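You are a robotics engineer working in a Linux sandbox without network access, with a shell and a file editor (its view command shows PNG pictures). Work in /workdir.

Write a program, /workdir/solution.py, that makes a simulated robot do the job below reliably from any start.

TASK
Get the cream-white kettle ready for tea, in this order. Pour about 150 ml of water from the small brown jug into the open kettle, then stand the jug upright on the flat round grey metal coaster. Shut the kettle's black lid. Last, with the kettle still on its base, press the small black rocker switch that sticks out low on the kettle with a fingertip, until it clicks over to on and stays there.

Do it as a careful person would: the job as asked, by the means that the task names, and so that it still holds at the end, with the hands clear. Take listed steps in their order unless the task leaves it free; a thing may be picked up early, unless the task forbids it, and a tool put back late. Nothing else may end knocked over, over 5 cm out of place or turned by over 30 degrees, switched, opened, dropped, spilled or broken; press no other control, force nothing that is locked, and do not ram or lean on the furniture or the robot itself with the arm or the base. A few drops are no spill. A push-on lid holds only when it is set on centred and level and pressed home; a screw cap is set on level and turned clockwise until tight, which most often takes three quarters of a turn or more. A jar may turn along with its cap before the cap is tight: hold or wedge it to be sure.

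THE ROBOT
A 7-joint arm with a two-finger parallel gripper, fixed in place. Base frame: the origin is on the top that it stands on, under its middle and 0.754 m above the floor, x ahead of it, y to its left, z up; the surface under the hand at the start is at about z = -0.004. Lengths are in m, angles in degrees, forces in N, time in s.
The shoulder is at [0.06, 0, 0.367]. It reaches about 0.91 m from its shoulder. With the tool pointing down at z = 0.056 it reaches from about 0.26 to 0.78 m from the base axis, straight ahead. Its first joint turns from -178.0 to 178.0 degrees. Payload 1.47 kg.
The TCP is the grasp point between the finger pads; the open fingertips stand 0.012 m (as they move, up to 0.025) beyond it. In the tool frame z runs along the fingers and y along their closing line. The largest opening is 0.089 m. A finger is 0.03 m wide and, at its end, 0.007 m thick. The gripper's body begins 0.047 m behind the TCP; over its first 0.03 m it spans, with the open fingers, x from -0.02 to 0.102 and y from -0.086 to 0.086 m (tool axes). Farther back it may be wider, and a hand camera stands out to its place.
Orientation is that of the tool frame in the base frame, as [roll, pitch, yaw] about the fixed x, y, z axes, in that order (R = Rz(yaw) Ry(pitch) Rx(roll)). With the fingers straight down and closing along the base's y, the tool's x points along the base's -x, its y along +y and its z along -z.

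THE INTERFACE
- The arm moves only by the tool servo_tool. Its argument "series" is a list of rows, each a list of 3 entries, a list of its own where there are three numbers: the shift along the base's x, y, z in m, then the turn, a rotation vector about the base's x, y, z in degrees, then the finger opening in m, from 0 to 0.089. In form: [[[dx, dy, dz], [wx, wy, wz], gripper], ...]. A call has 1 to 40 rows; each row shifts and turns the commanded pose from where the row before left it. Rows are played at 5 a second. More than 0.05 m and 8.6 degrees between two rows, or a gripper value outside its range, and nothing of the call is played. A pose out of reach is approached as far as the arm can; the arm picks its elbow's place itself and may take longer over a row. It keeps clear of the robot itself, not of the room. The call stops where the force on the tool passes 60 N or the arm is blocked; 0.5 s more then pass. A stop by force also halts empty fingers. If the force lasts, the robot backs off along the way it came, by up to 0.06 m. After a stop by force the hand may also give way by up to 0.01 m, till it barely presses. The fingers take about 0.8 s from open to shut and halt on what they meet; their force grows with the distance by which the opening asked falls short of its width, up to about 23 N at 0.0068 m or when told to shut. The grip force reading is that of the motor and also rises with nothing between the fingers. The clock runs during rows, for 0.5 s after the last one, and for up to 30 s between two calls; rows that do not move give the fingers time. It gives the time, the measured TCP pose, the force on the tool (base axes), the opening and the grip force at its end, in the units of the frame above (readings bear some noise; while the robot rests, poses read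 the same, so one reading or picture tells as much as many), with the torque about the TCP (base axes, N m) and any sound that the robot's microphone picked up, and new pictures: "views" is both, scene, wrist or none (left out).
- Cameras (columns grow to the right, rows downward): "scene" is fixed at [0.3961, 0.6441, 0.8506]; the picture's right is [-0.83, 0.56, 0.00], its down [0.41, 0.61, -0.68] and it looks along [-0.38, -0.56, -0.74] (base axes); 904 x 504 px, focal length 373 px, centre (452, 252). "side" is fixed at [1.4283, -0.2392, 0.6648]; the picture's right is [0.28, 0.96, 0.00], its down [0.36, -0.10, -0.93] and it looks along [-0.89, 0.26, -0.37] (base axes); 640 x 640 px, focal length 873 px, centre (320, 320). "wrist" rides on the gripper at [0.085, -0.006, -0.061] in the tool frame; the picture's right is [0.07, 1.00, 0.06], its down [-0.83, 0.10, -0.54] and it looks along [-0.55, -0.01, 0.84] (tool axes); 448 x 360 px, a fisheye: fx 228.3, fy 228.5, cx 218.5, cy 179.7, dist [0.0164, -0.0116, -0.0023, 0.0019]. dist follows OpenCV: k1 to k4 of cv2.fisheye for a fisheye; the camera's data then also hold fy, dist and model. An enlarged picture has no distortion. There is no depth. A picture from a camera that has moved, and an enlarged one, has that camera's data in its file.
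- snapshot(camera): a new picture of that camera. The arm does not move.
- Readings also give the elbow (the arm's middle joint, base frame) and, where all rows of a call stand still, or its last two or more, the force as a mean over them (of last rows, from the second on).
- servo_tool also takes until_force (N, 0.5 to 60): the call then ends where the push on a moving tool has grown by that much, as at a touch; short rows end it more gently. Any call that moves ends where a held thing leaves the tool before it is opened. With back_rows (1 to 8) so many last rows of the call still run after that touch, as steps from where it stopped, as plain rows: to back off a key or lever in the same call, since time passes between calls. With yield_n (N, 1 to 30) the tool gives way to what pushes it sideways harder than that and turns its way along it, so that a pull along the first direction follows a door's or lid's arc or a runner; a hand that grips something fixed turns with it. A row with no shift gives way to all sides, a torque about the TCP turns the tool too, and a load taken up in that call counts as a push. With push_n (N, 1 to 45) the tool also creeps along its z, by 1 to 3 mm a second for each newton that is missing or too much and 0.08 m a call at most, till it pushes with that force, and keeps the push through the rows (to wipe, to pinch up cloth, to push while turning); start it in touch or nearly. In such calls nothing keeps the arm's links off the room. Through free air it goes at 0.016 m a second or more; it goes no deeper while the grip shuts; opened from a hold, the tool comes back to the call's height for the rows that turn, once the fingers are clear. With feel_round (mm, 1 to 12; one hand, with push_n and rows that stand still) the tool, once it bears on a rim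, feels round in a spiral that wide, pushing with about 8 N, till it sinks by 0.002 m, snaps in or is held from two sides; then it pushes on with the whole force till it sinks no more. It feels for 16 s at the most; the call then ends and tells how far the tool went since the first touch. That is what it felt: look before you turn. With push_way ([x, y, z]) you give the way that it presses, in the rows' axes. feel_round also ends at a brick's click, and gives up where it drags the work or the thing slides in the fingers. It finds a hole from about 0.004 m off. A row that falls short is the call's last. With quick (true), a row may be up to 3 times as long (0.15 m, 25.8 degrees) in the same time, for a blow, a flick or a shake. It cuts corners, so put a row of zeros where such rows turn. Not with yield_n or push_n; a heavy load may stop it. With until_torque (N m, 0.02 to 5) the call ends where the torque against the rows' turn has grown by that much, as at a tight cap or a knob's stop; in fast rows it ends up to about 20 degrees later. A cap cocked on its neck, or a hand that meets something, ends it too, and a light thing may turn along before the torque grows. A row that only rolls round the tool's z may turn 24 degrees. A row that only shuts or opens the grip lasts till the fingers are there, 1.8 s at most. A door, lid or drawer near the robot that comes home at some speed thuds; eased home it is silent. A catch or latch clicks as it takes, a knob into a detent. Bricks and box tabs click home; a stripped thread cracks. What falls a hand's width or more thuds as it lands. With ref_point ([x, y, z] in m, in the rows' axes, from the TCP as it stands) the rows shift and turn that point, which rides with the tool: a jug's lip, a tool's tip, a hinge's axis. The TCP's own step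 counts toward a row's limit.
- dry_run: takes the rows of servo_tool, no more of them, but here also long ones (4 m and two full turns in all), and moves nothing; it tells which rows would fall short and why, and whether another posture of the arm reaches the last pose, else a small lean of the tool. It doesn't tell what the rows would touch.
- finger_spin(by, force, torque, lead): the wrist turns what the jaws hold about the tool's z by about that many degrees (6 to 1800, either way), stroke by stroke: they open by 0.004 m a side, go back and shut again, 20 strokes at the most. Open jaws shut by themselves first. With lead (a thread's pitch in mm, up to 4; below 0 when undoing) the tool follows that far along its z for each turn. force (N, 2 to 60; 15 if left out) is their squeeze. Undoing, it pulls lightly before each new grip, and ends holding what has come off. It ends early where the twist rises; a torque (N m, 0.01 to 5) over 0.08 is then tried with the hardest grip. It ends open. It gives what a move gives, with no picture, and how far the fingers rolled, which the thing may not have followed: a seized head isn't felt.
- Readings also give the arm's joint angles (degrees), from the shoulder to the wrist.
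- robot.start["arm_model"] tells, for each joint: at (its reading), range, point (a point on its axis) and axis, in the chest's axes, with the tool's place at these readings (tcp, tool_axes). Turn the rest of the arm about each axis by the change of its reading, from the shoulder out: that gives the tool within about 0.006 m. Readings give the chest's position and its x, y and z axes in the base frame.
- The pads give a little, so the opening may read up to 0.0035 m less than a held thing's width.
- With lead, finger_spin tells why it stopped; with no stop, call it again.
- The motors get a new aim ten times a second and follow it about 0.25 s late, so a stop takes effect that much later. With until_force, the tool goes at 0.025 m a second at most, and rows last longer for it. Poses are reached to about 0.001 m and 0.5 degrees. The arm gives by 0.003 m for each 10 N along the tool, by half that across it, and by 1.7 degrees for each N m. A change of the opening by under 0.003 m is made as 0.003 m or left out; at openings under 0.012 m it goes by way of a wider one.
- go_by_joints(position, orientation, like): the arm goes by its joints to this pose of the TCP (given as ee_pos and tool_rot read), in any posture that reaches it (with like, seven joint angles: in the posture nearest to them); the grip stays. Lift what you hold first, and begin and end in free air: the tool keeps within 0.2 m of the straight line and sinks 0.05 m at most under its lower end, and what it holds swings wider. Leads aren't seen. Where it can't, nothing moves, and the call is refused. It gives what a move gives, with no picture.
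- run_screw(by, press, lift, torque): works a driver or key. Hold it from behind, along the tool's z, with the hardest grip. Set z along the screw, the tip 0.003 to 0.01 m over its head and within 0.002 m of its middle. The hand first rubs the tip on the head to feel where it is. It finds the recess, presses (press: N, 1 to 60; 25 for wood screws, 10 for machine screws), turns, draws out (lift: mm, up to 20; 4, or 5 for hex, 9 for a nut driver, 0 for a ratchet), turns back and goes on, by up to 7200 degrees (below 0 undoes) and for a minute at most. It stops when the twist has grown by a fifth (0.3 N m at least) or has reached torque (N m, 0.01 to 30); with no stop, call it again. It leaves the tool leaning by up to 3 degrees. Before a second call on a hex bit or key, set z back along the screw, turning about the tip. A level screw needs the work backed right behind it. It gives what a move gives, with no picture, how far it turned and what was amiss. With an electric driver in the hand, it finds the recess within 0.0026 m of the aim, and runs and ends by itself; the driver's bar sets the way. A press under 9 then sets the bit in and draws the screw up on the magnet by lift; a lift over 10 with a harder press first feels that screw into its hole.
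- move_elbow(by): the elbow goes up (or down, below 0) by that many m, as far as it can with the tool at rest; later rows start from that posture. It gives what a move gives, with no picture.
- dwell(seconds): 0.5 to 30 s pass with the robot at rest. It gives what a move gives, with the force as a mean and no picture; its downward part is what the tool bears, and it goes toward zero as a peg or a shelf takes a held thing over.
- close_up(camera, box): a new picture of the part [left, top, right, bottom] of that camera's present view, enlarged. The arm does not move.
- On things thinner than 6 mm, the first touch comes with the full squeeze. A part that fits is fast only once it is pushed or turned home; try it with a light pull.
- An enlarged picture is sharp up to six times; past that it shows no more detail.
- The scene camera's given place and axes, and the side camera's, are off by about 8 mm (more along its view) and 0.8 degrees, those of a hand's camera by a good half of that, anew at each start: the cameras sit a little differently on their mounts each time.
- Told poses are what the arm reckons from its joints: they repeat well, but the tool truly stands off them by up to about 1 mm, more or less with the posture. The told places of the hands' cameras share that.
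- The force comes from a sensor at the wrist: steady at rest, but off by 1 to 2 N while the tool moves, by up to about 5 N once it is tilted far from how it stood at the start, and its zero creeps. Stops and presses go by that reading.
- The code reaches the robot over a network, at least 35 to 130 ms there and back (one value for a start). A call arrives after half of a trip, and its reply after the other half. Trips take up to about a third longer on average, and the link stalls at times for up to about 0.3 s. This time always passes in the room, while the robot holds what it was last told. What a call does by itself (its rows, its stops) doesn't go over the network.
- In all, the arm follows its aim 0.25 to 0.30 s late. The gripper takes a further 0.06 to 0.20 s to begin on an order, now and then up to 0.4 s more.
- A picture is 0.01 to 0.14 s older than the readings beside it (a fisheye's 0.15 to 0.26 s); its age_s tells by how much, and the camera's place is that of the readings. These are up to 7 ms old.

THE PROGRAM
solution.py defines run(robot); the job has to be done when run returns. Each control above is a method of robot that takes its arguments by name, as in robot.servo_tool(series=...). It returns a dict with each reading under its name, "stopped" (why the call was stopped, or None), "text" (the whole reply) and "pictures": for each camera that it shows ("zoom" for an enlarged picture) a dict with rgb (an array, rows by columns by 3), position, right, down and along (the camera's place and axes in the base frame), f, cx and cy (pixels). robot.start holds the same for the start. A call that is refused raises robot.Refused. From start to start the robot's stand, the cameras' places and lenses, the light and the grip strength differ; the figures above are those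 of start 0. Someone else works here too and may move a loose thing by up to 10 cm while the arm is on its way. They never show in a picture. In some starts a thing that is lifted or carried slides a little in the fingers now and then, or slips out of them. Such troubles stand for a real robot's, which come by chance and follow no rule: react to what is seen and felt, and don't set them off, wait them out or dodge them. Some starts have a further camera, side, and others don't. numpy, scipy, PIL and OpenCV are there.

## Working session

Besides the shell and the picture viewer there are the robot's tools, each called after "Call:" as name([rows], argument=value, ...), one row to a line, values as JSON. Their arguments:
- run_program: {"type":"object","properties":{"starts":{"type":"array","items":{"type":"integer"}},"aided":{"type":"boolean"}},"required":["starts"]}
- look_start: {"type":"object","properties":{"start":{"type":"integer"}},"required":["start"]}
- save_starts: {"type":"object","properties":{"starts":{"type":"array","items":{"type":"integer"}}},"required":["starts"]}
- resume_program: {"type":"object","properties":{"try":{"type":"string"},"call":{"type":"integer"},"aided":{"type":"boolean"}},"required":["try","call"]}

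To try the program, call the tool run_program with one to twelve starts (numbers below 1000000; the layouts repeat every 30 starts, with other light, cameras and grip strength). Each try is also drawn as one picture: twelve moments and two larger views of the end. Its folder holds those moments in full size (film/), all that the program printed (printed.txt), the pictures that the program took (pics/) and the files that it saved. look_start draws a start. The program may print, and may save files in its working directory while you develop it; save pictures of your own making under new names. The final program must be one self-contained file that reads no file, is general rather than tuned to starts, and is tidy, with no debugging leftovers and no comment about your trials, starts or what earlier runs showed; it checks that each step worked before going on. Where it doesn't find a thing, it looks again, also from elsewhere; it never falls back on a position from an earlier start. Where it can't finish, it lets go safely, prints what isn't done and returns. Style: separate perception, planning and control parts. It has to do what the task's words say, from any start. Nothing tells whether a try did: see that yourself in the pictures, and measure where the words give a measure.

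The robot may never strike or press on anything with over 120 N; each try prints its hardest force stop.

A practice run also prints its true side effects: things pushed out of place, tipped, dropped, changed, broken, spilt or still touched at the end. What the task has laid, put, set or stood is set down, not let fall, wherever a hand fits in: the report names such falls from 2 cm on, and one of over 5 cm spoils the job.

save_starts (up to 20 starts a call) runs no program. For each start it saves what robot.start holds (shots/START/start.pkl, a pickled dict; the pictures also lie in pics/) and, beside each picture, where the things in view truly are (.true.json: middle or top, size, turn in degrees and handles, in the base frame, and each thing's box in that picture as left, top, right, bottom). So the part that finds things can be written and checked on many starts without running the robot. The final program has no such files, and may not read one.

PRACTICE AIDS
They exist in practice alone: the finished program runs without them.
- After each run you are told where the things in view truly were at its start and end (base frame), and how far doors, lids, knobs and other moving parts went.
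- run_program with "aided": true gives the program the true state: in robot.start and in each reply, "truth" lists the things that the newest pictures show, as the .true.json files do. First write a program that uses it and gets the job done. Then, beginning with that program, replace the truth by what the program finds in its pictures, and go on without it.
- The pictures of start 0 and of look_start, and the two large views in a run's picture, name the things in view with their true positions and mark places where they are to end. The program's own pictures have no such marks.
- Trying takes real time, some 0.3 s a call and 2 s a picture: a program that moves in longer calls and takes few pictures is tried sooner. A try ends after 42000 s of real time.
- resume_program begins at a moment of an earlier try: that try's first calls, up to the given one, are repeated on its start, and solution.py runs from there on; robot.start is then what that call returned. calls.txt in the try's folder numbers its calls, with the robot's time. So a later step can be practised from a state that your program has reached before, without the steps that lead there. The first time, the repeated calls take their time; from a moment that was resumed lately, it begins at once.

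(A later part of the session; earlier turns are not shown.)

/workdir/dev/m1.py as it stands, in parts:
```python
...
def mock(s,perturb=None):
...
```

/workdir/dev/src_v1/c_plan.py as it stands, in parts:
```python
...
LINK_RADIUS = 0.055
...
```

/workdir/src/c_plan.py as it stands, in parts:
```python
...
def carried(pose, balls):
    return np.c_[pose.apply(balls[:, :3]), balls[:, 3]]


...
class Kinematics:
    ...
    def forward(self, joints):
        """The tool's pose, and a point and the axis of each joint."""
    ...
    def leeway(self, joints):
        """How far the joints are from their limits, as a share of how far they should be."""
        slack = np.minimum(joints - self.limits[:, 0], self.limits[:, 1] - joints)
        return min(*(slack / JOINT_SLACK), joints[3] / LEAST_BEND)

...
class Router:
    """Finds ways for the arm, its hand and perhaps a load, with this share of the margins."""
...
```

```bash
cd /workdir/dev && cat > /tmp/b.py <<'E'
import sys; sys.path.insert(0,'/workdir/dev')
from m1 import *
import inspect
ic=Router.is_clear; cnt=[0]
def f(self,q,room):
    r=ic(self,q,room)
    if not r and self.care<1 and cnt[0]<4:
        cnt[0]+=1
        tool,points,axes=self.kinematics.forward(q); hand=carried(tool,self.hand); up=np.linspace(points[1],points[2],6)
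        print('   ',sys._getframe(1).f_code.co_name,q.round(),'tcp',tool.p*1e3,'lee',round(self.kinematics.leeway(q),2),'elb',points[3]*1e3,'self',round(((cdist(hand[:,:3],up)-hand[:,3:]).min()-LINK_RADIUS)*1e3),'pole',round(1e3*(np.hypot(*(up[-1,:2]-[-.09,.17]))-.085)))
    return r
Router.is_clear=f
for s in (1,3,4,13,21,26,2): cnt[0]=0; mock(s)
E
python3 /tmp/b.py | cut -c1-200
```

```text
    <genexpr> [-61. -37.  -1. 127. -15.  98. -11.] tcp [ 118.3 -250.1  464.2] lee 7.06 elb [ -6.4 118.4 631.7] self 199 pole -19
    <genexpr> [-80. -47.   2. 133.  -5.  98. -31.] tcp [  83.8 -219.3  455.9] lee 6.95 elb [ 31.4 174.1 606.6] self 162 pole 35
    <genexpr> [-55. -30.  -1. 120. -20.  99.  -4.] tcp [ 144.8 -279.4  483.4] lee 6.64 elb [  1.9  80.  647.6] self 239 pole -1
    <genexpr> [-62. -37.  -2. 125. -13.  99. -14.] tcp [ 119.3 -249.6  470.8] lee 6.96 elb [ -3.8 116.7 633.1] self 201 pole -16
1 442 1s v v v v v v g60,-1 -90 y0 v v v g60,-1 y0 LIM swing v swing 0 swing sw lean34 way-50 yaw-44 q[-117  -37   87  174   17   29  -82]
    <genexpr> [-57. -33.  -5. 124. -17.  95. -64.] tcp [ 125.2 -283.9  469.7] lee 6.86 elb [ -6.4  95.1 641.1] self 217 pole -12
    <genexpr> [-74. -41.  -1. 130.  -8.  95. -54.] tcp [  94.2 -249.3  460.1] lee 7.21 elb [ 15.5 147.6 621.7] self 184 pole 12
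    <genexpr> [-46. -30.  -8. 119. -23.  97. -70.] tcp [ 144.9 -296.6  486.9] lee 6.61 elb [-14.7  66.9 647.2] self 238 pole -3
    <genexpr> [-55. -33.  -7. 122. -16.  97. -56.] tcp [ 124.6 -279.4  480. ] lee 6.76 elb [-11.8  93.6 640.3] self 220 pole -16
3 444 3s swing v v v v v v swing g95,-1 -90 y0 v v v g-60,-1 y0 v 0 swing sw lean26 way-50 yaw3 q[-114  -12   57  165  -30   31 -100]
    <genexpr> [-38. -32.  -5. 123.  -1.  88. -11.] tcp [ 284.1 -217.7  470. ] lee 6.82 elb [-30.5  64.5 643.1] self 255 pole -6
    rehearse [-25. -43.  -9. 132.  -6.  91.   8.] tcp [ 258.5 -165.9  449.6] lee 7.26 elb [-92.   61.2 615.4] self 198 pole 6
    <genexpr> [-61. -31.   5. 119.   8.  91. -41.] tcp [ 261.  -244.9  489.6] lee 6.62 elb [ 12.9  95.7 644.8] self 265 pole 1
    <genexpr> [-36. -31.  -6. 122.  -1.  89.  -7.] tcp [ 289.1 -217.3  473.2] lee 6.77 elb [-31.2  59.2 644. ] self 259 pole -1
4 479 7s v v v v v v g60,-1 -90 y0 v v v g60,-1 y-30 v swing 0 swing sw lean42 way-80 yaw14 q[   3   12   -2  149  -28   58 -109]
    <genexpr> [-73. -49.  17. 127.   6. 100. -58.] tcp [ 209.9 -168.5  486.1] lee 6.75 elb [ 21.4 183.  598.6] self 178 pole 11
    <genexpr> [-77. -59.  11. 134.   6. 106. -59.] tcp [ 155.6 -136.   473.9] lee 5.67 elb [ 21.2 222.6 560.9] self 120 pole 37
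    <genexpr> [-60. -41.  18. 121.  -3.  98. -59.] tcp [ 250.1 -175.6  504.2] lee 6.73 elb [ -1.  141.1 622. ] self 216 pole -29
    <genexpr> [-67. -50.  14. 127.   4. 103. -54.] tcp [ 205.3 -150.1  495.9] lee 6.57 elb [ -2.6 182.8 593.5] self 168 pole -12
13 445 1s swing v v v v v v g60,-1 -90 y0 v v v g60,-1 y0 v 0 swing sw lean18 way-30 yaw1 q[ -85  -37   78  173   40   34 -124]
    <genexpr> [-65. -44.  24. 127.   9.  96. -73.] tcp [ 279.6 -133.5  463.3] lee 7.07 elb [  5.8 163.9 609.7] self 193 pole -21
    <genexpr> [-73. -58.  18. 134.  13. 103. -70.] tcp [ 214.8 -117.3  459.6] lee 5.82 elb [  9.4 216.4 565.2] self 139 pole 16
    <genexpr> [-64. -32.  32. 119.   3.  93. -71.] tcp [ 339.2 -148.9  467.9] lee 6.59 elb [ 32.4 120.3 638. ] self 244 pole 1
    <genexpr> [-64. -44.  23. 126.  10.  98. -65.] tcp [ 278.6 -128.9  472.6] lee 6.99 elb [  4.  162.6 610.1] self 198 pole -22
21 483 3s v v v v v v swing g60,-1 -90 y0 v v v swing g60,-1 y0 v swing 0 swing sw lean34 way-70 yaw16 q[   1    1   -3  160  -31   49 -103]
    <genexpr> [-52. -29.   4. 113.   1.  93. 104.] tcp [ 280.4 -239.1  515.7] lee 6.29 elb [  4.5  77.3 649.1] self 242 pole 2
    rehearse [-62. -33.   3. 116.   2.  96. 121.] tcp [ 221.4 -246.1  511.1] lee 5.4 elb [  9.5 102.7 641.8] self 219 pole -3
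    <genexpr> [-27. -37.   3. 117.   0.  92.  62.] tcp [ 334.9 -122.4  533.2] lee 6.51 elb [-57.9  63.2 632.9] self 232 pole 5
    <genexpr> [-48. -29.   2. 113.  -1.  94. 108.] tcp [ 282.5 -232.5  518.1] lee 6.28 elb [ -3.3  73.2 648.5] self 240 pole -1
26 446 10s swing v v v v v v g60,-1 -90 y0 v v v g60,-1 y0 LIM swing v 0 swing sw lean58 way80 yaw-30 q[-94  23   1 141  20  73 132]
    rehearse [-121.   29.   59.  108.  -35.   60. -173.] tcp [ 226.5 -512.7  249.4] lee 0.16 elb [  13.2 -164.7  610.7] self 353 pole 216
    rehearse [-128.   23.   63.  116.  -31.   57. -175.] tcp [ 217.  -483.5  249.4] lee 0.03 elb [  13.6 -136.4  627.6] self 332 pole 187
    rehearse [-115.   34.   55.  100.  -37.   64. -173.] tcp [ 236.  -542.   249.4] lee 0.18 elb [  18.4 -190.   592.6] self 367 pole 244
    rehearse [-121.   29.   59.  108.  -35.   60. -173.] tcp [ 226.5 -512.7  249.4] lee 0.16 elb [  13.2 -164.7  610.7] self 353 pole 216
2 318 1s swing v v v v v v g60,-1 -90 y0 v v v g60,-1 y0 LIM TROUBLE the arm has no clear way there['shut_lid', 'study_kettle']
```

```bash
cd /workdir && wc -l src/* && cat build.sh && cat src/a_head.py src/c_plan.py
```

```text
  169 src/a_head.py
  455 src/b_perc.py
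  303 src/c_plan.py
  440 src/d_ctrl.py
 1367 total
#!/bin/bash
cd /workdir
if [ "$1" = dev ]; then cat src/[a-e]_*.py dev/z_log.py > solution.py; else cat src/[a-e]_*.py | grep -v 'DBG\[' > solution.py; fi
python3 -c "import ast;ast.parse(open('solution.py').read())"; wc -l solution.py
"""Get the kettle ready for tea: pour from the jug, stand the jug on its coaster,
shut the kettle's lid and press its switch.

Lengths are in m, angles in degrees, forces in N and volumes in ml.
"""
from dataclasses import dataclass, field, replace
from itertools import product

import cv2
import numpy as np
from scipy.interpolate import PchipInterpolator
from scipy.ndimage import gaussian_filter1d, map_coordinates, maximum_filter
from scipy.optimize import brentq, least_squares
from scipy.spatial.distance import cdist
from scipy.spatial.transform import Rotation

# ======================================================================================
# Geometry, and the shapes of the things
# ======================================================================================

UP = np.array([0.0, 0.0, 1.0])
SHOULDER = np.array([0.06, 0.0, 0.367])

# The hand, in the tool's frame. FINGERTIP is a corner of the end of the shut fingers.
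HAND_CAMERA = np.array([0.088, 0.0, -0.062])
FINGERTIP = np.array([0.015, 0.007, 0.025])
WIDE_OPEN = 0.089

# The jug, from the middle of its foot, x toward its handle. Profiles are (radius, height).
JUG_HEIGHT, JUG_RIM, JUG_WALL, JUG_FLOOR = 0.111, 0.045, 0.0033, 0.005
JUG_PROFILE = np.array([(0.035, 0.0), (0.0435, 0.017), (0.048, 0.038), (0.044, 0.062),
                        (0.0395, 0.088), (JUG_RIM, JUG_HEIGHT)])
JUG_HANDLE = np.array([(0.046, 0.0925), (0.066, 0.091), (0.075, 0.086), (0.0795, 0.077),
                       (0.079, 0.052), (0.074, 0.043), (0.066, 0.039), (0.054, 0.037)])
JUG_NECK_CURVE = 0.11

# The kettle, from the table under its axis, x toward its spout.
KETTLE_HEIGHT, KETTLE_RIM = 0.211, 0.061
KETTLE_FOOT, KETTLE_FOOT_HEIGHT = 0.077, 0.030
BASE_RADIUS, BASE_HEIGHT = 0.089, 0.024
SPOUT_REACH = 0.078
KETTLE_HANDLE = np.array([(-0.066, 0.195), (-0.105, 0.193), (-0.121, 0.175),
                          (-0.121, 0.085), (-0.108, 0.066), (-0.078, 0.063)])
KETTLE_HANDLE_TUBE = 0.011
HINGE = np.array([-0.0615, 0.0, 0.215])
LID_RADIUS, LID_OPEN = 0.060, 82.0
KNOB_ALONG, KNOB_HEIGHT, KNOB_RADIUS = 0.074, 0.031, 0.011
SWITCH_BEARING = 120.0
SWITCH_PIVOT = (0.072, 0.039)
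PADDLE_SPAN, PADDLE_HALF_WIDTH, PADDLE_HALF_THICKNESS = (0.027, 0.054), 0.013, 0.0035
SWITCH_ON = 14.0

COASTER_RADIUS, COASTER_HEIGHT = 0.05, 0.004


def unit(v):
    return v / np.linalg.norm(v, axis=-1, keepdims=True)


def heading(angle):
    """The level unit vector(s) at these angles from the x axis."""
    a = np.radians(angle)
    return np.stack([np.cos(a), np.sin(a), np.zeros_like(a)], axis=-1)


def bearing(v):
    return float(np.degrees(np.arctan2(v[1], v[0])))


def turn(axis, angle):
    return Rotation.from_rotvec(np.asarray(axis) * angle, degrees=True).as_matrix()


def ring(radius, height, count=24):
    return radius * heading(np.arange(count) * 360.0 / count) + height * UP


def upright_curve(pairs, count):
    """Evenly spaced points on a line of (x, z) pairs."""
    run = np.r_[0, np.cumsum(np.linalg.norm(np.diff(pairs, axis=0), axis=1))]
    at = np.linspace(0, run[-1], count)
    return np.c_[np.interp(at, run, pairs[:, 0]), np.zeros(count), np.interp(at, run, pairs[:, 1])]


jug_radius = PchipInterpolator(JUG_PROFILE[:, 1], JUG_PROFILE[:, 0])


def jug_content(level, tilt=0.0):
    """The water in a jug that leans so far, where it stands so high up the lower wall."""
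    heights, step = np.linspace(JUG_FLOOR, JUG_HEIGHT, 1000, retstep=True)
    radii = jug_radius(heights) - JUG_WALL
    shore = jug_radius(level) - JUG_WALL - (level - heights) / np.tan(np.radians(tilt + 1e-6))
    cut = np.clip(shore / radii, -1, 1)
    return float(1e6 * step * np.sum(radii ** 2 * (np.arccos(cut) - cut * np.sqrt(1 - cut ** 2))))


@dataclass
class Pose:
    p: np.ndarray
    R: np.ndarray

    def apply(self, points):
        return self.p + np.asarray(points) @ self.R.T

    def __matmul__(self, other):
        return Pose(self.apply(other.p), self.R @ other.R)

    def inverse(self):
        return Pose(-self.p @ self.R, self.R.T)

    def shifted(self, by):
        return Pose(self.p + by, self.R)

    def raised_to(self, z):
        return self.shifted(UP * max(0.0, z - self.p[2]))

    def change_to(self, other):
        """The shift and the rotation vector, in base axes, that lead to the other pose."""
        return other.p - self.p, Rotation.from_matrix(other.R @ self.R.T).as_rotvec(degrees=True)

    def steps_to(self, other, step, swing):
        """Poses on the straight way to the other pose, at most so far apart."""
        shift, twist = self.change_to(other)
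        count = int(np.ceil(max(1, np.linalg.norm(shift) / step, np.linalg.norm(twist) / swing)))
        return [Pose(self.p + shift * t, turn(twist, t) @ self.R)
                for t in np.arange(1, count + 1) / count]


@dataclass(eq=False)
class Thing:
    """Something that stands upright."""
    foot: np.ndarray
    yaw: float = 0.0
    size: float = 1.0

    @property
    def pose(self):
        return Pose(self.foot, turn(UP, self.yaw))

    def at(self, points):
        return self.pose.apply(self.size * np.asarray(points))


def poses_along(start, poses, step, swing):
    """Close-set poses on the straight ways from the start through the given poses."""
    return [pose for a, b in zip([start, *poses], poses) for pose in a.steps_to(b, step, swing)]


def lid_pose(angle):
    """The lid in the kettle's frame: x from the hinge across it, z out of its top."""
    return Pose(HINGE, turn([0, -1, 0], angle))


def switch_pose(angle):
    """The switch in the kettle's frame: x from its pivot along the paddle."""
    return Pose(heading(SWITCH_BEARING) * SWITCH_PIVOT[0] + UP * SWITCH_PIVOT[1],
                turn(UP, SWITCH_BEARING) @ turn([0, 1, 0], angle))


def hand_balls(opening):
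    """The hand and wrist as balls (x, y, z, radius) in the tool's frame, the fingers first."""
    half = opening / 2
    pairs = [(0, 0.003 + half, 0.008, 0.016), (0, 0.013 + half, -0.025, 0.018),
             (0, 0.047 + 0.43 * half, -0.054, 0.02), (-0.005, 0.02, -0.11, 0.042)]
    return np.array([(x, side * y, z, r) for x, y, z, r in pairs for side in (-1, 1)]
                    + [(0.092, 0, -0.075, 0.03), (0.055, 0, -0.11, 0.03), (0, 0, -0.16, 0.047),
                       (0, 0, -0.2, 0.047), (0, 0, -0.247, 0.05)])


# ======================================================================================
# Planning
# ======================================================================================

MARGIN = 0.007
CARES = (1.0, 0.25)
LINK_RADIUS = 0.055
JOINT_SLACK, LEAST_BEND = (10, 10, 10, 3, 10, 10, 10), 18
CLUTTER_HEIGHT, FREE_AROUND = 0.26, 0.27
TRAVEL_HEIGHTS = (0.0, 0.28, 0.34, 0.40, 0.46)
GRIP_RADIUS, GRIP_HEIGHT, GRIP_LEAN = 0.039, 0.081, 5.5
HOVER = 0.03
POISED_TILT = 40.0
WEIR_TILT = 4.5

# Obstacles are posts with rounded corners: x, y, half their sides, corner radius, top.
ROBOT_STAND = [(0.0, 0.046, 0.14, 0.174, 0.0, 0.10), (0.06, 0.0, 0.0, 0.0, 0.06, 0.43),
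               (-0.09, 0.17, 0.0, 0.0, 0.03, 1.5)]


def carried(pose, balls):
    return np.c_[pose.apply(balls[:, :3]), balls[:, 3]]


def jug_balls(size):
    skin = [ring(radius, height, 16) for radius, height in JUG_PROFILE]
    points = size * np.vstack(skin + [upright_curve(JUG_HANDLE, 6)])
    return np.c_[points, np.zeros(len(points))]


class Room:
    """The obstacles. The table is taken to be cluttered, except around the things at hand."""

    def __init__(self, scene, without=()):
        posts = list(ROBOT_STAND)

        def stand(thing, shapes):
            for x, y, radius, top in shapes:
                x, y, top = thing.at([x, y, top])
                posts.append((x, y, 0.0, 0.0, radius * thing.size, top))

        if scene.kettle:
            heights = np.linspace(KETTLE_FOOT_HEIGHT, KETTLE_HEIGHT, 7)[1:]
            radii = np.linspace(KETTLE_FOOT, KETTLE_RIM, 7)[:-1]
            stand(scene.kettle, [(0, 0, radius, top) for radius, top in zip(radii, heights)]
                  + [(x, 0, 0.013, z + KETTLE_HANDLE_TUBE) for x, z in KETTLE_HANDLE[:3]]
                  + [(0, 0, BASE_RADIUS, BASE_HEIGHT), (SPOUT_REACH - 0.02, 0, 0.02, KETTLE_HEIGHT)])
        if scene.kettle and "lid" not in without:
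            lid = np.vstack([ring(LID_RADIUS - 0.007, 0, 32) + [LID_RADIUS, 0, 0],
                             [KNOB_ALONG, 0, KNOB_HEIGHT - 0.007]])
            stand(scene.kettle, [(x, y, 0.007, z + 0.007)
                                 for x, y, z in lid_pose(max(scene.lid_angles)).apply(lid)])
        if scene.jug and "jug" not in without:
            stand(scene.jug, [(0, 0, 0.048, JUG_HEIGHT), (0.07, 0, 0.016, 0.1)])
        self.posts, self.table = np.array(posts), scene.table
        self.free = [thing.foot for thing in (scene.kettle, scene.jug, scene.coaster) if thing]
        if scene.kettle:
            self.free.append(scene.kettle.at(switch_pose(0).p))

    def clearance(self, balls):
        """The least gap between the balls and the posts."""
        outside = np.abs(balls[:, None, :2] - self.posts[:, :2]) - self.posts[:, 2:4]
        aside = np.linalg.norm(np.maximum(outside, 0), axis=-1) - self.posts[:, 4]
        above = balls[:, None, 2] - self.posts[:, 5]
        gaps = np.hypot(np.maximum(aside, 0), np.maximum(above, 0)).min(axis=1)
        return float((gaps - balls[:, 3]).min())

    def headroom(self, balls):
        """The least gap between the balls and the table, or what may stand on it."""
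        floor = np.full(len(balls), self.table + CLUTTER_HEIGHT)
        for place in self.free:
            floor[np.linalg.norm(balls[:, :2] - place[:2], axis=1) < FREE_AROUND] = self.table
        return float((balls[:, 2] - balls[:, 3] - floor).min())


class Kinematics:
    def __init__(self, start):
        model, chest = start["arm_model"], np.array(start["chest position"])
        self.zero, self.limits = np.array(model["at"]), np.array(model["range"])
        self.points, self.axes = chest + model["point"], unit(np.array(model["axis"]))
        self.tool = Pose(chest + model["tcp"], np.array(model["tool_axes"]).T)

    def forward(self, joints):
        """The tool's pose, and a point and the axis of each joint."""
        swings = turn(self.axes * (joints - self.zero)[:, None], 1)
        link, points, axes = Pose(np.zeros(3), np.eye(3)), [], []
        for point, axis, swing in zip(self.points, self.axes, swings):
            points.append(link.apply(point))
            axes.append(link.R @ axis)
            link = link @ Pose(point - swing @ point, swing)
        return link @ self.tool, np.array(points), np.array(axes)

    def solve(self, pose, joints):
        """The joint angles that reach the pose with the least change, or None."""
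        for _ in range(30):
            tool, points, axes = self.forward(joints)
            shift, twist = tool.change_to(pose)
            error = np.r_[shift, 0.3 * np.radians(twist)]
            if np.linalg.norm(error) < 0.001:
                return joints
            rates = np.vstack([np.cross(axes, tool.p - points).T, 0.3 * axes.T])
            step = np.degrees(rates.T @ np.linalg.solve(rates @ rates.T + 1e-4 * np.eye(6), error))
            joints = joints + step * min(1, 20 / np.abs(step).max())
        return None

    def leeway(self, joints):
        """How far the joints are from their limits, as a share of how far they should be."""
        slack = np.minimum(joints - self.limits[:, 0], self.limits[:, 1] - joints)
        return min(*(slack / JOINT_SLACK), joints[3] / LEAST_BEND)

    def postures(self, pose):
        """Ways to hold the pose, from the elbow straight up to the elbow well to one side."""
        facing = bearing(pose.apply([0, 0, -0.25]) - SHOULDER)
        roll = (facing - bearing(pose.R[:, 0]) + 180) % 360 - 180
        seeds = [np.array([facing - swivel, 0, swivel, 90, 0, 80, roll])
                 for swivel in (0, 35, -35, 70, -70)]
        return [joints for joints in (self.solve(pose, seed) for seed in seeds) if joints is not None]


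@dataclass
class Router:
    """Finds ways for the arm, its hand and perhaps a load, with this share of the margins."""
    kinematics: Kinematics
    hand: np.ndarray
    load: np.ndarray
    care: float

    def is_clear(self, joints, room):
        tool, points, axes = self.kinematics.forward(joints)
        hand, elbow, wrist = carried(tool, self.hand), points[3], points[5]
        upper_arm = np.linspace(points[1], points[2], 6)
        links = np.vstack([upper_arm[-1], elbow + np.outer([-0.04, 0.04], axes[3]),
                           np.linspace(wrist - 0.33 * axes[4], wrist, 7),
                           wrist + np.outer([-0.035, 0.035], axes[5])])
        balls = np.vstack([hand, np.c_[links, np.full(len(links), LINK_RADIUS)]])
        gaps = [room.clearance(balls), room.headroom(balls), elbow[2] - SHOULDER[2] - 0.1,
                (cdist(hand[:, :3], upper_arm) - hand[:, 3:]).min() - LINK_RADIUS]
        if self.load is not None:
            gaps.append(room.clearance(carried(tool, self.load)))
        return min(min(gaps) / MARGIN, self.kinematics.leeway(joints)) > self.care

    def rehearse(self, joints, poses, room):
        """The joint angles after going straight through the poses, or None if it can't."""
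        if joints is None:
            return None
        for pose in poses_along(self.kinematics.forward(joints)[0], poses, 0.025, 10):
            joints = self.kinematics.solve(pose, joints)
            if joints is None or not self.is_clear(joints, room):
                return None
        return joints

    def approaches(self, joints, here, work, room, work_room):
        """Ways up, across and down to the work's first pose, from where it can be done."""
        floor = max(here.p[2], work[0].p[2])
        for height in sorted({max(height, floor) for height in TRAVEL_HEIGHTS}):
            way = [here.raised_to(height), work[0].raised_to(height), work[0]]
            if self.rehearse(self.rehearse(joints, way, room), work[1:], work_room) is not None:
                yield way

    def change_of_posture(self, joints, here, work, room, work_room):
        """A pose to rise to, one high above the work, and joint angles that suit it; or None."""
        high, above = (pose.raised_to(TRAVEL_HEIGHTS[-1]) for pose in (here, work[0]))
        lenient = replace(self, care=CARES[-1])
        for goal in self.kinematics.postures(above):
            if not any(self.approaches(goal, above, work, room, work_room)):
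                continue
            for outward in (0, -0.1, 0.1):
                start = high.shifted(outward * heading(bearing(high.p - SHOULDER)))
                risen = lenient.rehearse(joints, [start], room)
                if risen is not None and all(lenient.is_clear(between, room)
                                             for between in np.linspace(risen, goal, 15)):
                    return start, above, goal
        return None


def hand_axes(yaw, lean=0.0):
    """Fingers down and the camera toward the yaw; a lean swings the fingertips that way."""
    return turn(UP, yaw) @ turn([0, -1, 0], lean) @ np.diag([1.0, -1.0, -1.0])


def viewpoints(place, height, slant, yaw):
    """Poses from which the hand's camera sees a place; with a slant, it stands beyond it."""
    for swing in (0, 30, -30, 60, -60, 180):
        eye = place + height * (UP + np.tan(np.radians(slant)) * heading(yaw + swing))
        axes = hand_axes(yaw + swing, max(0, 12 - slant))
        yield Pose(eye - axes @ HAND_CAMERA, axes)


@dataclass
class Grasp:
    """A pinch on the jug's neck from above, so far round from its handle, the camera on one side.

    The fingers lean a little, so that the outer one lies along the jug's shoulder.
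    """
    angle: float
    side: int

    def tool_pose(self, jug):
        way = jug.yaw + self.angle
        return Pose(jug.at(heading(self.angle) * GRIP_RADIUS + GRIP_HEIGHT * UP),
                    turn(heading(way - 90), GRIP_LEAN) @ hand_axes(way + 90 * self.side))


GRASPS = [Grasp(-side * angle, side)
          for side in (-1, 1) for angle in (60, -60, 95, -95, 130, -130)]


@dataclass
class Hold:
    """The jug in the hand: its pose in the tool's frame, as it is and as it looks."""
    grasp: Grasp
    pose: Pose
    seen: Pose

    @property
    def slide(self):
        return self.pose.inverse().p[2] - GRIP_HEIGHT

    def standing(self, foot, yaw):
        """The tool's pose when the jug stands upright there."""
        return Pose(foot, turn(UP, yaw)) @ self.pose.inverse()

    def pouring(self, kettle, way, tilt):
        """The tool's pose when the jug leans so far, its lip over the kettle's mouth."""
        toward = heading(kettle.yaw + way)
        over = np.interp(tilt, [0, 30, 50, 60, 75, 90], [0.135, 0.11, 0.072, 0.058, 0.038, 0.03])
        target = kettle.at([0.018, 0, KETTLE_HEIGHT + 0.002 + over]) - 0.008 * toward
        lip = JUG_HEIGHT * UP - JUG_RIM * heading(self.grasp.angle)
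        axes = turn(np.cross(UP, toward), tilt) @ turn(UP, kettle.yaw + way - bearing(lip))
        return Pose(target - axes @ lip, axes) @ self.pose.inverse()


def picking(grasp, jug):
    """The hold that a grasp gives, and the poses before, at and after it."""
    at = grasp.tool_pose(jug)
    held = at.inverse() @ jug.pose
    return Hold(grasp, held, held), [at.shifted(0.08 * UP), at, at.shifted(HOVER * UP)]


def pouring_ways(grasp):
    """Directions to pour in, from the spout's: across the kettle, past its open lid."""
    return [way * grasp.side for way in (90, 105, 75, -90, -105)]


def tilt_that_leaves(volume, size):
    """The tilt after which so much stays in the jug; water has to stand over the lip to run."""
    def excess(tilt):
        kept = max(jug_content(level, tilt) for level in np.linspace(0.08, JUG_HEIGHT, 16))
        return kept * size ** 3 - volume

    return WEIR_TILT + (brentq(excess, 5, 95) if excess(95) < 0 else 95)


def standing_yaws(jug):
    return jug.yaw + np.array([0, -30, 30, -60, 60, -90, 90, -135, 135])


def lid_sweep(kettle, yaw):
    """Poses in which the shut fingers come down behind the lid's knob and push it over."""
    axes, ahead = hand_axes(kettle.yaw + yaw), heading(kettle.yaw)
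    front = np.abs(ahead @ axes)[:2] @ FINGERTIP[:2]
    arc = [Pose(kettle.at(lid_pose(angle).apply([0.068, 0, 0.027])) - front * ahead
                + UP * (FINGERTIP[2] - np.interp(angle, [25, 55], [-0.008, 0.007])), axes)
           for angle in np.linspace(LID_OPEN, 25, 12)]
    behind = arc[0].shifted(-0.015 * ahead)
    return [behind.shifted(0.07 * UP), behind] + arc


def lid_press(kettle, yaw):
    """The pose in which the shut fingers touch the knob of the shut lid."""
    knob = kettle.at(lid_pose(0).apply([KNOB_ALONG, 0, KNOB_HEIGHT]))
    return Pose(knob + FINGERTIP[2] * UP, hand_axes(kettle.yaw + yaw))


def switch_touch(kettle, axes):
    """The pose in which the lowest part of the fingertip touches the switch's paddle."""
    corners = np.array(list(product((-1, 1), (-1, 1), (1,)))) * FINGERTIP @ axes.T
    lowest = np.average(corners, axis=0, weights=np.exp(-corners[:, 2] / 0.003))
    lowest[2] = corners[:, 2].min()
    paddle = switch_pose(0).apply([np.mean(PADDLE_SPAN) + 0.002, 0, PADDLE_HALF_THICKNESS])
    return Pose(kettle.at(paddle) - lowest, axes)


def switch_stroke(kettle, axes):
    """Poses from a look at the paddle, along the fingers to just over it, and through it."""
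    touch = switch_touch(kettle, axes)
    return [touch.shifted(0.025 * UP - 0.04 * axes[:, 2]), touch.shifted(0.012 * UP),
            touch.shifted(-0.012 * UP)]


def switch_attitudes(kettle, room):
    """The tool's axes for pressing the switch: roomy ones first, and of those the upright."""
    outward, hand, rated = kettle.yaw + SWITCH_BEARING, hand_balls(0), []
    for lean, way, yaw in product(range(10, 60, 8), range(-90, 91, 10), range(0, 360, 15)):
        axes = turn(heading(outward + way + 90), lean) @ hand_axes(outward + yaw)
        balls = carried(switch_stroke(kettle, axes)[-1], hand)
        gap = min(room.clearance(balls[2:]), room.clearance(balls[:2]) + 0.01,
                  room.headroom(balls[2:]))
        if gap > CARES[-1] * MARGIN:
            rated.append((min(gap, 0.024) - 0.0001 * lean, axes))
    return [axes for _, axes in sorted(rated, key=lambda entry: -entry[0])]
```

```bash
cd /workdir && cat src/d_ctrl.py
```

```text
# ======================================================================================
# Control
# ======================================================================================

WANTED, SHORT_BY, OVER_BY = 150.0, 18.0, 35.0
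AJAR, PINCHED = 0.04, 0.01
FIRM_SLIDE = 0.014
POURING_ROWS = 9
LID_FORCES = (10, 20, 32, 46)
SWITCH_FORCE, SWITCH_TRAVEL = 44, 0.016
ATTEMPTS = 5

# Paces: the longest shift and the widest turn of one row.
BRISK, CARRYING, STEADY = (0.035, 8), (0.026, 8), (0.015, 4)
GENTLE, CREEP = (0.005, 2), (0.002, 1)


class Trouble(Exception):
    """A step went wrong, and has to be begun anew or given up."""


class Arm:
    """The robot's controls, in terms of poses."""

    def __init__(self, robot):
        self.robot, self.reading = robot, robot.start
        self.opening, self.clicks = WIDE_OPEN, 0

    @property
    def pose(self):
        axes = Rotation.from_euler("xyz", self.reading["tool_rot"], degrees=True).as_matrix()
        return Pose(np.array(self.reading["ee_pos"]), axes)

    @property
    def joints(self):
        return np.array(self.reading["joint angles"])

    @property
    def width(self):
        return self.reading["gripper_width"]

    @property
    def upward_force(self):
        return self.reading["contact_force"][2]

    def _take(self, reply):
        """Keep a move's readings, and tell whether it was stopped."""
        self.reading = reply
        self.clicks += "click" in str(reply.get("heard"))
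        if "out of reach" in reply["text"]:
            raise Trouble("a pose was out of reach")
        return bool(reply["stopped"])

    def _rows(self, poses):
        changes = [a.change_to(b) for a, b in zip([self.pose, *poses], poses)]
        return [[shift.tolist(), twist.tolist(), self.opening] for shift, twist in changes]

    def reaches(self, poses):
        return "fall short" not in self.robot.dry_run(series=self._rows(poses))["text"]

    def feel(self, poses, pace, force=None):
        """Go through the poses; tell whether something, or this much force, stopped the arm."""
        rows = self._rows(poses_along(self.pose, poses, *pace))
        guard = {"until_force": force} if force else {}
        return any(self._take(self.robot.servo_tool(series=rows[first:first + 40], **guard))
                   for first in range(0, len(rows), 40))

    def move(self, poses, pace, force=None):
        if self.feel(poses, pace, force):
            raise Trouble(f"the arm {self.reading['stopped']}")

    def rise(self, by):
        """Go straight up, and on again if a thing that has left the fingers stops the move."""
        goal = self.pose.shifted(by * UP)
        if self.feel([goal], STEADY):
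            self.feel([goal], STEADY)

    def swing(self, start, goal, joints):
        """Go to the start, and from there by the joints; tell whether the robot would."""
        self.move([start], BRISK)
        angles = Rotation.from_matrix(goal.R).as_euler("xyz", degrees=True)
        try:
            reply = self.robot.go_by_joints(position=goal.p.tolist(), orientation=angles.tolist(),
                                            like=joints.tolist())
        except self.robot.Refused:
            return False
        if self._take(reply):
            raise Trouble(f"the arm {reply['stopped']}")
        return True

    def grip(self, opening):
        if opening != self.opening:
            self.opening = opening
            self._take(self.robot.servo_tool(series=[[[0, 0, 0], [0, 0, 0], opening]] * 2))

    def picture(self):
        """A picture of the hand's camera, once the arm has come to rest."""
        self._take(self.robot.dwell(seconds=0.5))
        return self.robot.snapshot(camera="wrist")["pictures"]["wrist"]


class Job:
    """The steps of the job. Each begins by looking, so that it can be begun again."""

    def __init__(self, robot):
        self.arm, self.scene, self.kinematics = Arm(robot), Scene(), Kinematics(robot.start)
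        self.first_views = [View(picture) for picture in robot.start["pictures"].values()]
        self.kettle_views = []
        self.hold = None
        self.water_at_first = None
        self.flaws = []

    # ---- getting about

    def travel(self, works, touching=None):
        """Go to where the first feasible of the (choice, poses) begins; return its choice."""
        arm, gone = self.arm, ["jug"] if self.hold else []
        hand = hand_balls(max(arm.opening, arm.width))
        load = carried(self.hold.pose, jug_balls(self.scene.jug.size)) if self.hold else None
        rooms = Room(self.scene, gone), Room(self.scene, gone + [touching])
        swings = 0 if self.hold else 3
        for care, (choice, work) in product(CARES, works):
            router = Router(self.kinematics, hand, load, care)
            if self.go_straight(router, work, rooms):
                return choice
            change = swings and router.change_of_posture(arm.joints, arm.pose, work, *rooms)
            if change:
                swings -= 1
                if arm.swing(*change) and self.go_straight(router, work, rooms):
                    return choice
        raise Trouble("the arm has no clear way there")

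    def go_straight(self, router, work, rooms):
        for way in router.approaches(self.arm.joints, self.arm.pose, work, *rooms):
            if self.arm.reaches(way + work[1:]):
                self.arm.move(way, CARRYING if self.hold else BRISK)
                return True
        return False

    # ---- looking

    def look(self):
        view = View(self.arm.picture(), self.arm.pose.R, self.scene.mount)
        for *centre, radius in carried(self.arm.pose, hand_balls(self.arm.width)[:6]):
            view.disregard(np.array(centre), radius)
        return view

    def look_at(self, place, height, slant, swing=0):
        poses = viewpoints(place, height, slant, bearing(place - SHOULDER) + swing)
        self.travel((pose, [pose]) for pose in poses)
        return self.look()

    def find(self, finders, near):
        """Look over the table, there and then elsewhere, till each finder has its thing."""
        near = np.array([near[0], near[1], self.scene.table])
        under_shoulder = SHOULDER * [1, 1, 0] + self.scene.table * UP
        places = [near, *(near + ring(0.16, 0, 4)),
                  *(under_shoulder + 0.38 * heading(np.array([0, -45, 45, -90, 90])))]
        for place in filter(within_reach, places):
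            try:
                overview = self.look_at(place, 0.55, -4)
                finders = [finder for finder in finders if not finder(overview, place)]
            except Trouble:
                continue
            if not finders:
                return
        raise Trouble("a thing was not found")

    def find_kettle(self, overview, middle):
        return any(self.study_kettle(guess, [overview]) for lid in self.scene.lid_angles
                   for guess in find_kettles([overview], middle, 0.45, lid)[:2])

    def study_kettle(self, guess, views):
        """See from close by whether the kettle is there, and just how it stands."""
        views = views + [self.look_at(guess.foot, 0.48, 12)]
        fits = [(fit_kettle(views, guess, lid), lid) for lid in self.scene.lid_angles]
        kettle, lid = max(fits, key=lambda fit: kettle_likeness(views[-1], *fit))
        found = kettle_likeness(views[-1], kettle, lid) > 0.45
        if found:
            self.scene.kettle, self.kettle_views = kettle, views
        return found

    def find_coaster(self, overview, middle):
        scene = self.scene
        place = find_coaster([overview], middle, 0.42, [scene.kettle] if scene.kettle else [])
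        if place is None:
            return False
        coaster = RoundThing(place, edge=(COASTER_RADIUS, COASTER_HEIGHT))
        found = (scene.confirm(coaster, sight_coaster(overview, place)) and scene.confirm(
            coaster, sight_coaster(self.look_at(coaster.foot, 0.44, 12), coaster.foot)))
        if found:
            scene.coaster = coaster
        return found

    def find_jug(self, overview, middle):
        place = find_jug([overview], middle, 0.3)
        if place is None or not self.scene.kettle:
            return False
        jug = RoundThing(place)
        return self.scene.confirm(jug, sight_jug_rim(overview, place)) and self.study_jug(jug)

    def study_jug(self, jug):
        """Look into the jug from three sides, which tells its place, handle and water."""
        self.scene.jug = jug
        for height, slant, swing in ((0.26, 15, 0), (0.28, -11, 90), (0.27, 14, 90)):
            view = self.look_at(jug.foot, height, slant, swing)
            if not self.scene.confirm(jug, sight_jug_rim(view, jug.foot)):
                return False
        jug.yaw = find_handle([rim.view for rim in jug.sightings], jug)
        return True

    def water_in_jug(self):
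        jug = self.scene.jug
        levels = [water_level(rim, jug) for rim in jug.sightings[-3:]]
        levels = np.array([level for level in levels if level is not None])
        agreeing = levels[np.abs(levels - np.median(levels)) < 0.003] if len(levels) else []
        if len(agreeing) < 2:
            raise Trouble("the water in the jug could not be made out")
        return jug_content(np.mean(agreeing)) * jug.size ** 3

    def check_kettle(self, view):
        kettle, lid = self.scene.kettle, max(self.scene.lid_angles)
        seen = fit_kettle([view], kettle, lid)
        if np.linalg.norm(seen.foot - kettle.foot) > 0.012 or kettle_likeness(view, seen, lid) < 0.1:
            raise Trouble("the kettle isn't where it was")

    # ---- handling the jug

    def pick_up_jug(self, errands):
        """Take the jug by a grasp that suits one of errands(hold), each a list of poses."""
        arm, jug = self.arm, self.scene.jug
        room, balls = Room(self.scene, ["jug"]), jug_balls(jug.size)

        def works():
            for grasp in GRASPS:
                hold, poses = picking(grasp, jug)
                for errand in errands(hold):
                    swept = np.vstack([carried(pose @ hold.pose, balls) for pose in errand])
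                    if room.clearance(swept) > 1.5 * MARGIN:
                        yield grasp, poses + [poses[-1].raised_to(errand[0].p[2])] + errand

        arm.grip(AJAR)
        grasp = self.travel(works(), touching="jug")
        if not self.scene.confirm(jug, sight_jug_rim(self.look(), jug.foot)):
            raise Trouble("the jug isn't where it was")
        jug.yaw = find_handle([rim.view for rim in jug.sightings], jug)
        hold, (above, at, _) = picking(grasp, jug)
        arm.move([above, at.shifted(0.06 * UP)], STEADY)
        arm.move([at], GENTLE, force=5)
        arm.grip(0.0)
        hold.seen = fit_held_jug(self.look(), arm.pose, hold.pose, jug.size)
        if (hold.seen is None or np.linalg.norm(hold.seen.p - hold.pose.p) > 0.009
                or abs(arm.width - PINCHED) > 0.004):
            raise Trouble("the fingers didn't shut on the jug as they should")
        self.hold = hold
        arm.move([arm.pose.shifted(HOVER * UP)], GENTLE)
        self.check_hold(FIRM_SLIDE)

    def check_hold(self, most_slide=np.inf):
        """See how the jug has slid in the fingers, and allow for that. Returns the view."""
        hold, view = self.hold, self.look()
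        seen = fit_held_jug(view, self.arm.pose, hold.seen, self.scene.jug.size)
        if seen is not None:
            hold.pose, hold.seen = seen @ hold.seen.inverse() @ hold.pose, seen
        if seen is None or hold.slide > most_slide:
            raise Trouble("the jug has slipped")
        return view

    def carry_jug_over(self, foot):
        """Bring the jug to hover upright over a place; return how it is turned there."""
        poses = ((yaw, self.hold.standing(foot, yaw)) for yaw in standing_yaws(self.scene.jug))
        return self.travel((yaw, [pose.shifted(HOVER * UP), pose]) for yaw, pose in poses)

    def set_jug_down(self, foot, yaw):
        """Lower the hovering jug till it stands, let go, and note where it is."""
        standing = self.hold.standing(foot, yaw)
        self.arm.move([standing.shifted(0.01 * UP)], GENTLE)
        if not self.arm.feel([standing.shifted(-0.012 * UP)], CREEP, force=3.5):
            raise Trouble("the jug met nothing to stand on")
        self.scene.jug = RoundThing(foot, yaw, self.scene.jug.size,
                                    lift=foot[2] - self.scene.table)
        self.release()

    def release(self):
        self.arm.grip(AJAR)
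        self.hold = None
        self.arm.rise(0.08)

    def tip_jug(self, tilt):
        """Fetch the jug, tip it so far over the kettle and stand it back where it stood."""
        arm, scene = self.arm, self.scene

        def arc(hold, way, first, last, count=7):
            return [hold.pouring(scene.kettle, way, t) for t in np.linspace(first, last, count)]

        self.pick_up_jug(lambda hold: [arc(hold, way, 0, tilt) for way in pouring_ways(hold.grasp)])
        hold = self.hold
        way = self.travel((way, arc(hold, way, 0, tilt)) for way in pouring_ways(hold.grasp))
        self.check_kettle(self.check_hold(FIRM_SLIDE))
        try:
            arm.move(arc(hold, way, 0, POISED_TILT), CARRYING)
            self.check_hold(FIRM_SLIDE)
            down = arc(hold, way, POISED_TILT, tilt, POURING_ROWS)
            arm.move(down + down[-1:] * POURING_ROWS + down[::-1], CARRYING)
        finally:
            leaning = np.degrees(np.arccos(min((arm.pose @ hold.pose).R[2, 2], 1)))
            arm.move(arc(hold, way, leaning, 0), CARRYING)
        self.check_hold()
        yaw = self.carry_jug_over(scene.jug.foot)
        self.check_hold()
        self.set_jug_down(scene.jug.foot, yaw)

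    def free_hand(self):
        """Stand down whatever is held, and take the hand up and away."""
        arm, scene = self.arm, self.scene
        if self.hold and arm.width > 0.002:
            try:
                if arm.pose.p[2] > self.hold.standing(scene.jug.foot, 0).p[2] + 0.3 * HOVER:
                    self.carry_jug_over(scene.jug.foot)
            finally:
                arm.feel([arm.pose.shifted((scene.table - arm.pose.p[2]) * UP)], CREEP, force=3.5)
                self.release()
        elif scene.jug and np.linalg.norm(arm.pose.p - scene.jug.at(GRIP_HEIGHT * UP)) < 0.075:
            arm.grip(AJAR)
        self.hold = None
        arm.rise(float(np.clip(TRAVEL_HEIGHTS[-1] - arm.pose.p[2], 0, 0.1)))

    # ---- the steps

    def survey(self):
        """Find the kettle, the coaster and the jug."""
        scene = self.scene
        ahead = np.array([0.4, 0.0, 0.0])
        near = scene.jug.foot if scene.jug else find_jug(self.first_views, 0.5 * ahead, 0.8)
        self.find([self.find_kettle, self.find_coaster, self.find_jug],
                  ahead if near is None else near)

    def pour_water(self):
        """Pour by the jug's tilt, then read off its level what has left it."""
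        water = self.water_in_jug()
        self.water_at_first = self.water_at_first or water
        to_stay = self.water_at_first - WANTED
        for steeper in (0, 1, 2.5, 4):
            if water < to_stay + SHORT_BY:
                break
            self.tip_jug(tilt_that_leaves(to_stay, self.scene.jug.size) + steeper)
            if not self.study_jug(self.scene.jug):
                raise Trouble("the jug isn't where it was stood")
            water = self.water_in_jug()
        poured = self.water_at_first - water
        print(f"Poured about {poured:.0f} ml.")
        if abs(poured - WANTED) > OVER_BY:
            self.flaws.append(f"pour about {WANTED:.0f} ml (it was {poured:.0f} ml)")

    def stand_jug_on_coaster(self):
        scene = self.scene
        self.pick_up_jug(lambda hold: [[hold.standing(scene.coaster.at(height * UP), yaw)
                                        for height in (0.22, 0)]
                                       for yaw in standing_yaws(scene.jug)])
        top = scene.coaster.at(COASTER_HEIGHT * UP)
        yaw = self.carry_jug_over(top)
        if not coaster_shows(self.check_hold(), scene.coaster):
            raise Trouble("the coaster isn't where it was")
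        self.set_jug_down(top, yaw)
        rim = sight_jug_rim(self.look(), top)
        if rim is None or np.linalg.norm((rim.centre - top)[:2]) > 0.014:
            raise Trouble("the jug doesn't stand on the middle of the coaster")

    def shut_lid(self):
        """Push the lid over by its knob, then press the knob till the catch takes."""
        arm, scene = self.arm, self.scene
        if not self.study_kettle(scene.kettle, self.kettle_views):
            raise Trouble("the kettle isn't where it was")
        arm.grip(0.0)
        yaw = self.travel(((yaw, lid_sweep(scene.kettle, yaw) + [lid_press(scene.kettle, yaw)])
                           for yaw in (0, 30, -30, 60, -60, 90, -90)), touching="lid")
        sweep, touch = lid_sweep(scene.kettle, yaw), lid_press(scene.kettle, yaw)
        clicks, unloaded, scene.lid_angles = arm.clicks, arm.upward_force, (LID_OPEN, 0)
        arm.move(sweep[1:2], GENTLE, force=6)
        arm.move(sweep[2:] + [touch.shifted(0.018 * UP)], GENTLE, force=12)
        for force in LID_FORCES:
            missing = force - (arm.upward_force - unloaded)
            if missing > 2 and arm.clicks == clicks:
                arm.feel([touch.shifted(-0.025 * UP)], CREEP, missing)
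        pressed_home = arm.upward_force - unloaded > 35 and arm.pose.p[2] < touch.p[2] + 0.008
        arm.rise(0.05)
        if arm.clicks == clicks and not pressed_home:
            raise Trouble("the lid didn't click home")
        scene.lid_angles = (0,)

    def press_switch(self):
        arm, scene = self.arm, self.scene
        arm.grip(0.0)
        axes = self.travel((axes, switch_stroke(scene.kettle, axes))
                           for axes in switch_attitudes(scene.kettle, Room(scene)))
        lookout, view = arm.pose, self.look()
        self.check_kettle(view)
        kettle = fit_paddle(view, scene.kettle)
        touch, clicks, unloaded = switch_touch(kettle, axes), arm.clicks, arm.upward_force
        arm.move([touch.shifted(0.012 * UP)], GENTLE, force=6)
        arm.feel([touch.shifted(-0.004 * UP)], CREEP, force=6)
        while (arm.clicks == clicks and arm.upward_force - unloaded < SWITCH_FORCE
               and arm.pose.p[2] > touch.p[2] - SWITCH_TRAVEL):
            arm.move([arm.pose.shifted(-0.0018 * UP)], CREEP)
        arm.move([touch.shifted(0.012 * UP), lookout], STEADY)
        view = self.look()
        if paddle_match(view, kettle, SWITCH_ON) < paddle_match(view, kettle, 0):
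            raise Trouble("the switch didn't stay on")
        arm.rise(0.1)


def persevere(job, step):
    """Try a step, looking everything over anew after a mishap. Returns the last trouble."""
    mishaps = (Trouble, job.arm.robot.Refused)
    for attempt in range(ATTEMPTS):
        try:
            if attempt or not job.scene.jug:
                job.survey()
            step()
            return None
        except mishaps as mishap:
            trouble = mishap
            print(f"Mishap: {trouble}.")
        try:
            job.free_hand()
        except mishaps as mishap:
            print(f"While letting go: {mishap}.")
    return trouble


def run(robot):
    job = Job(robot)
    steps = {"pour the water": job.pour_water,
             "stand the jug on the coaster": job.stand_jug_on_coaster,
             "shut the lid": job.shut_lid,
             "press the switch": job.press_switch}
    undone = list(steps)
    while undone and not persevere(job, steps[undone[0]]):
        undone.pop(0)
    print("Not done: " + "; ".join(job.flaws + undone) if job.flaws or undone else "All done.")
```

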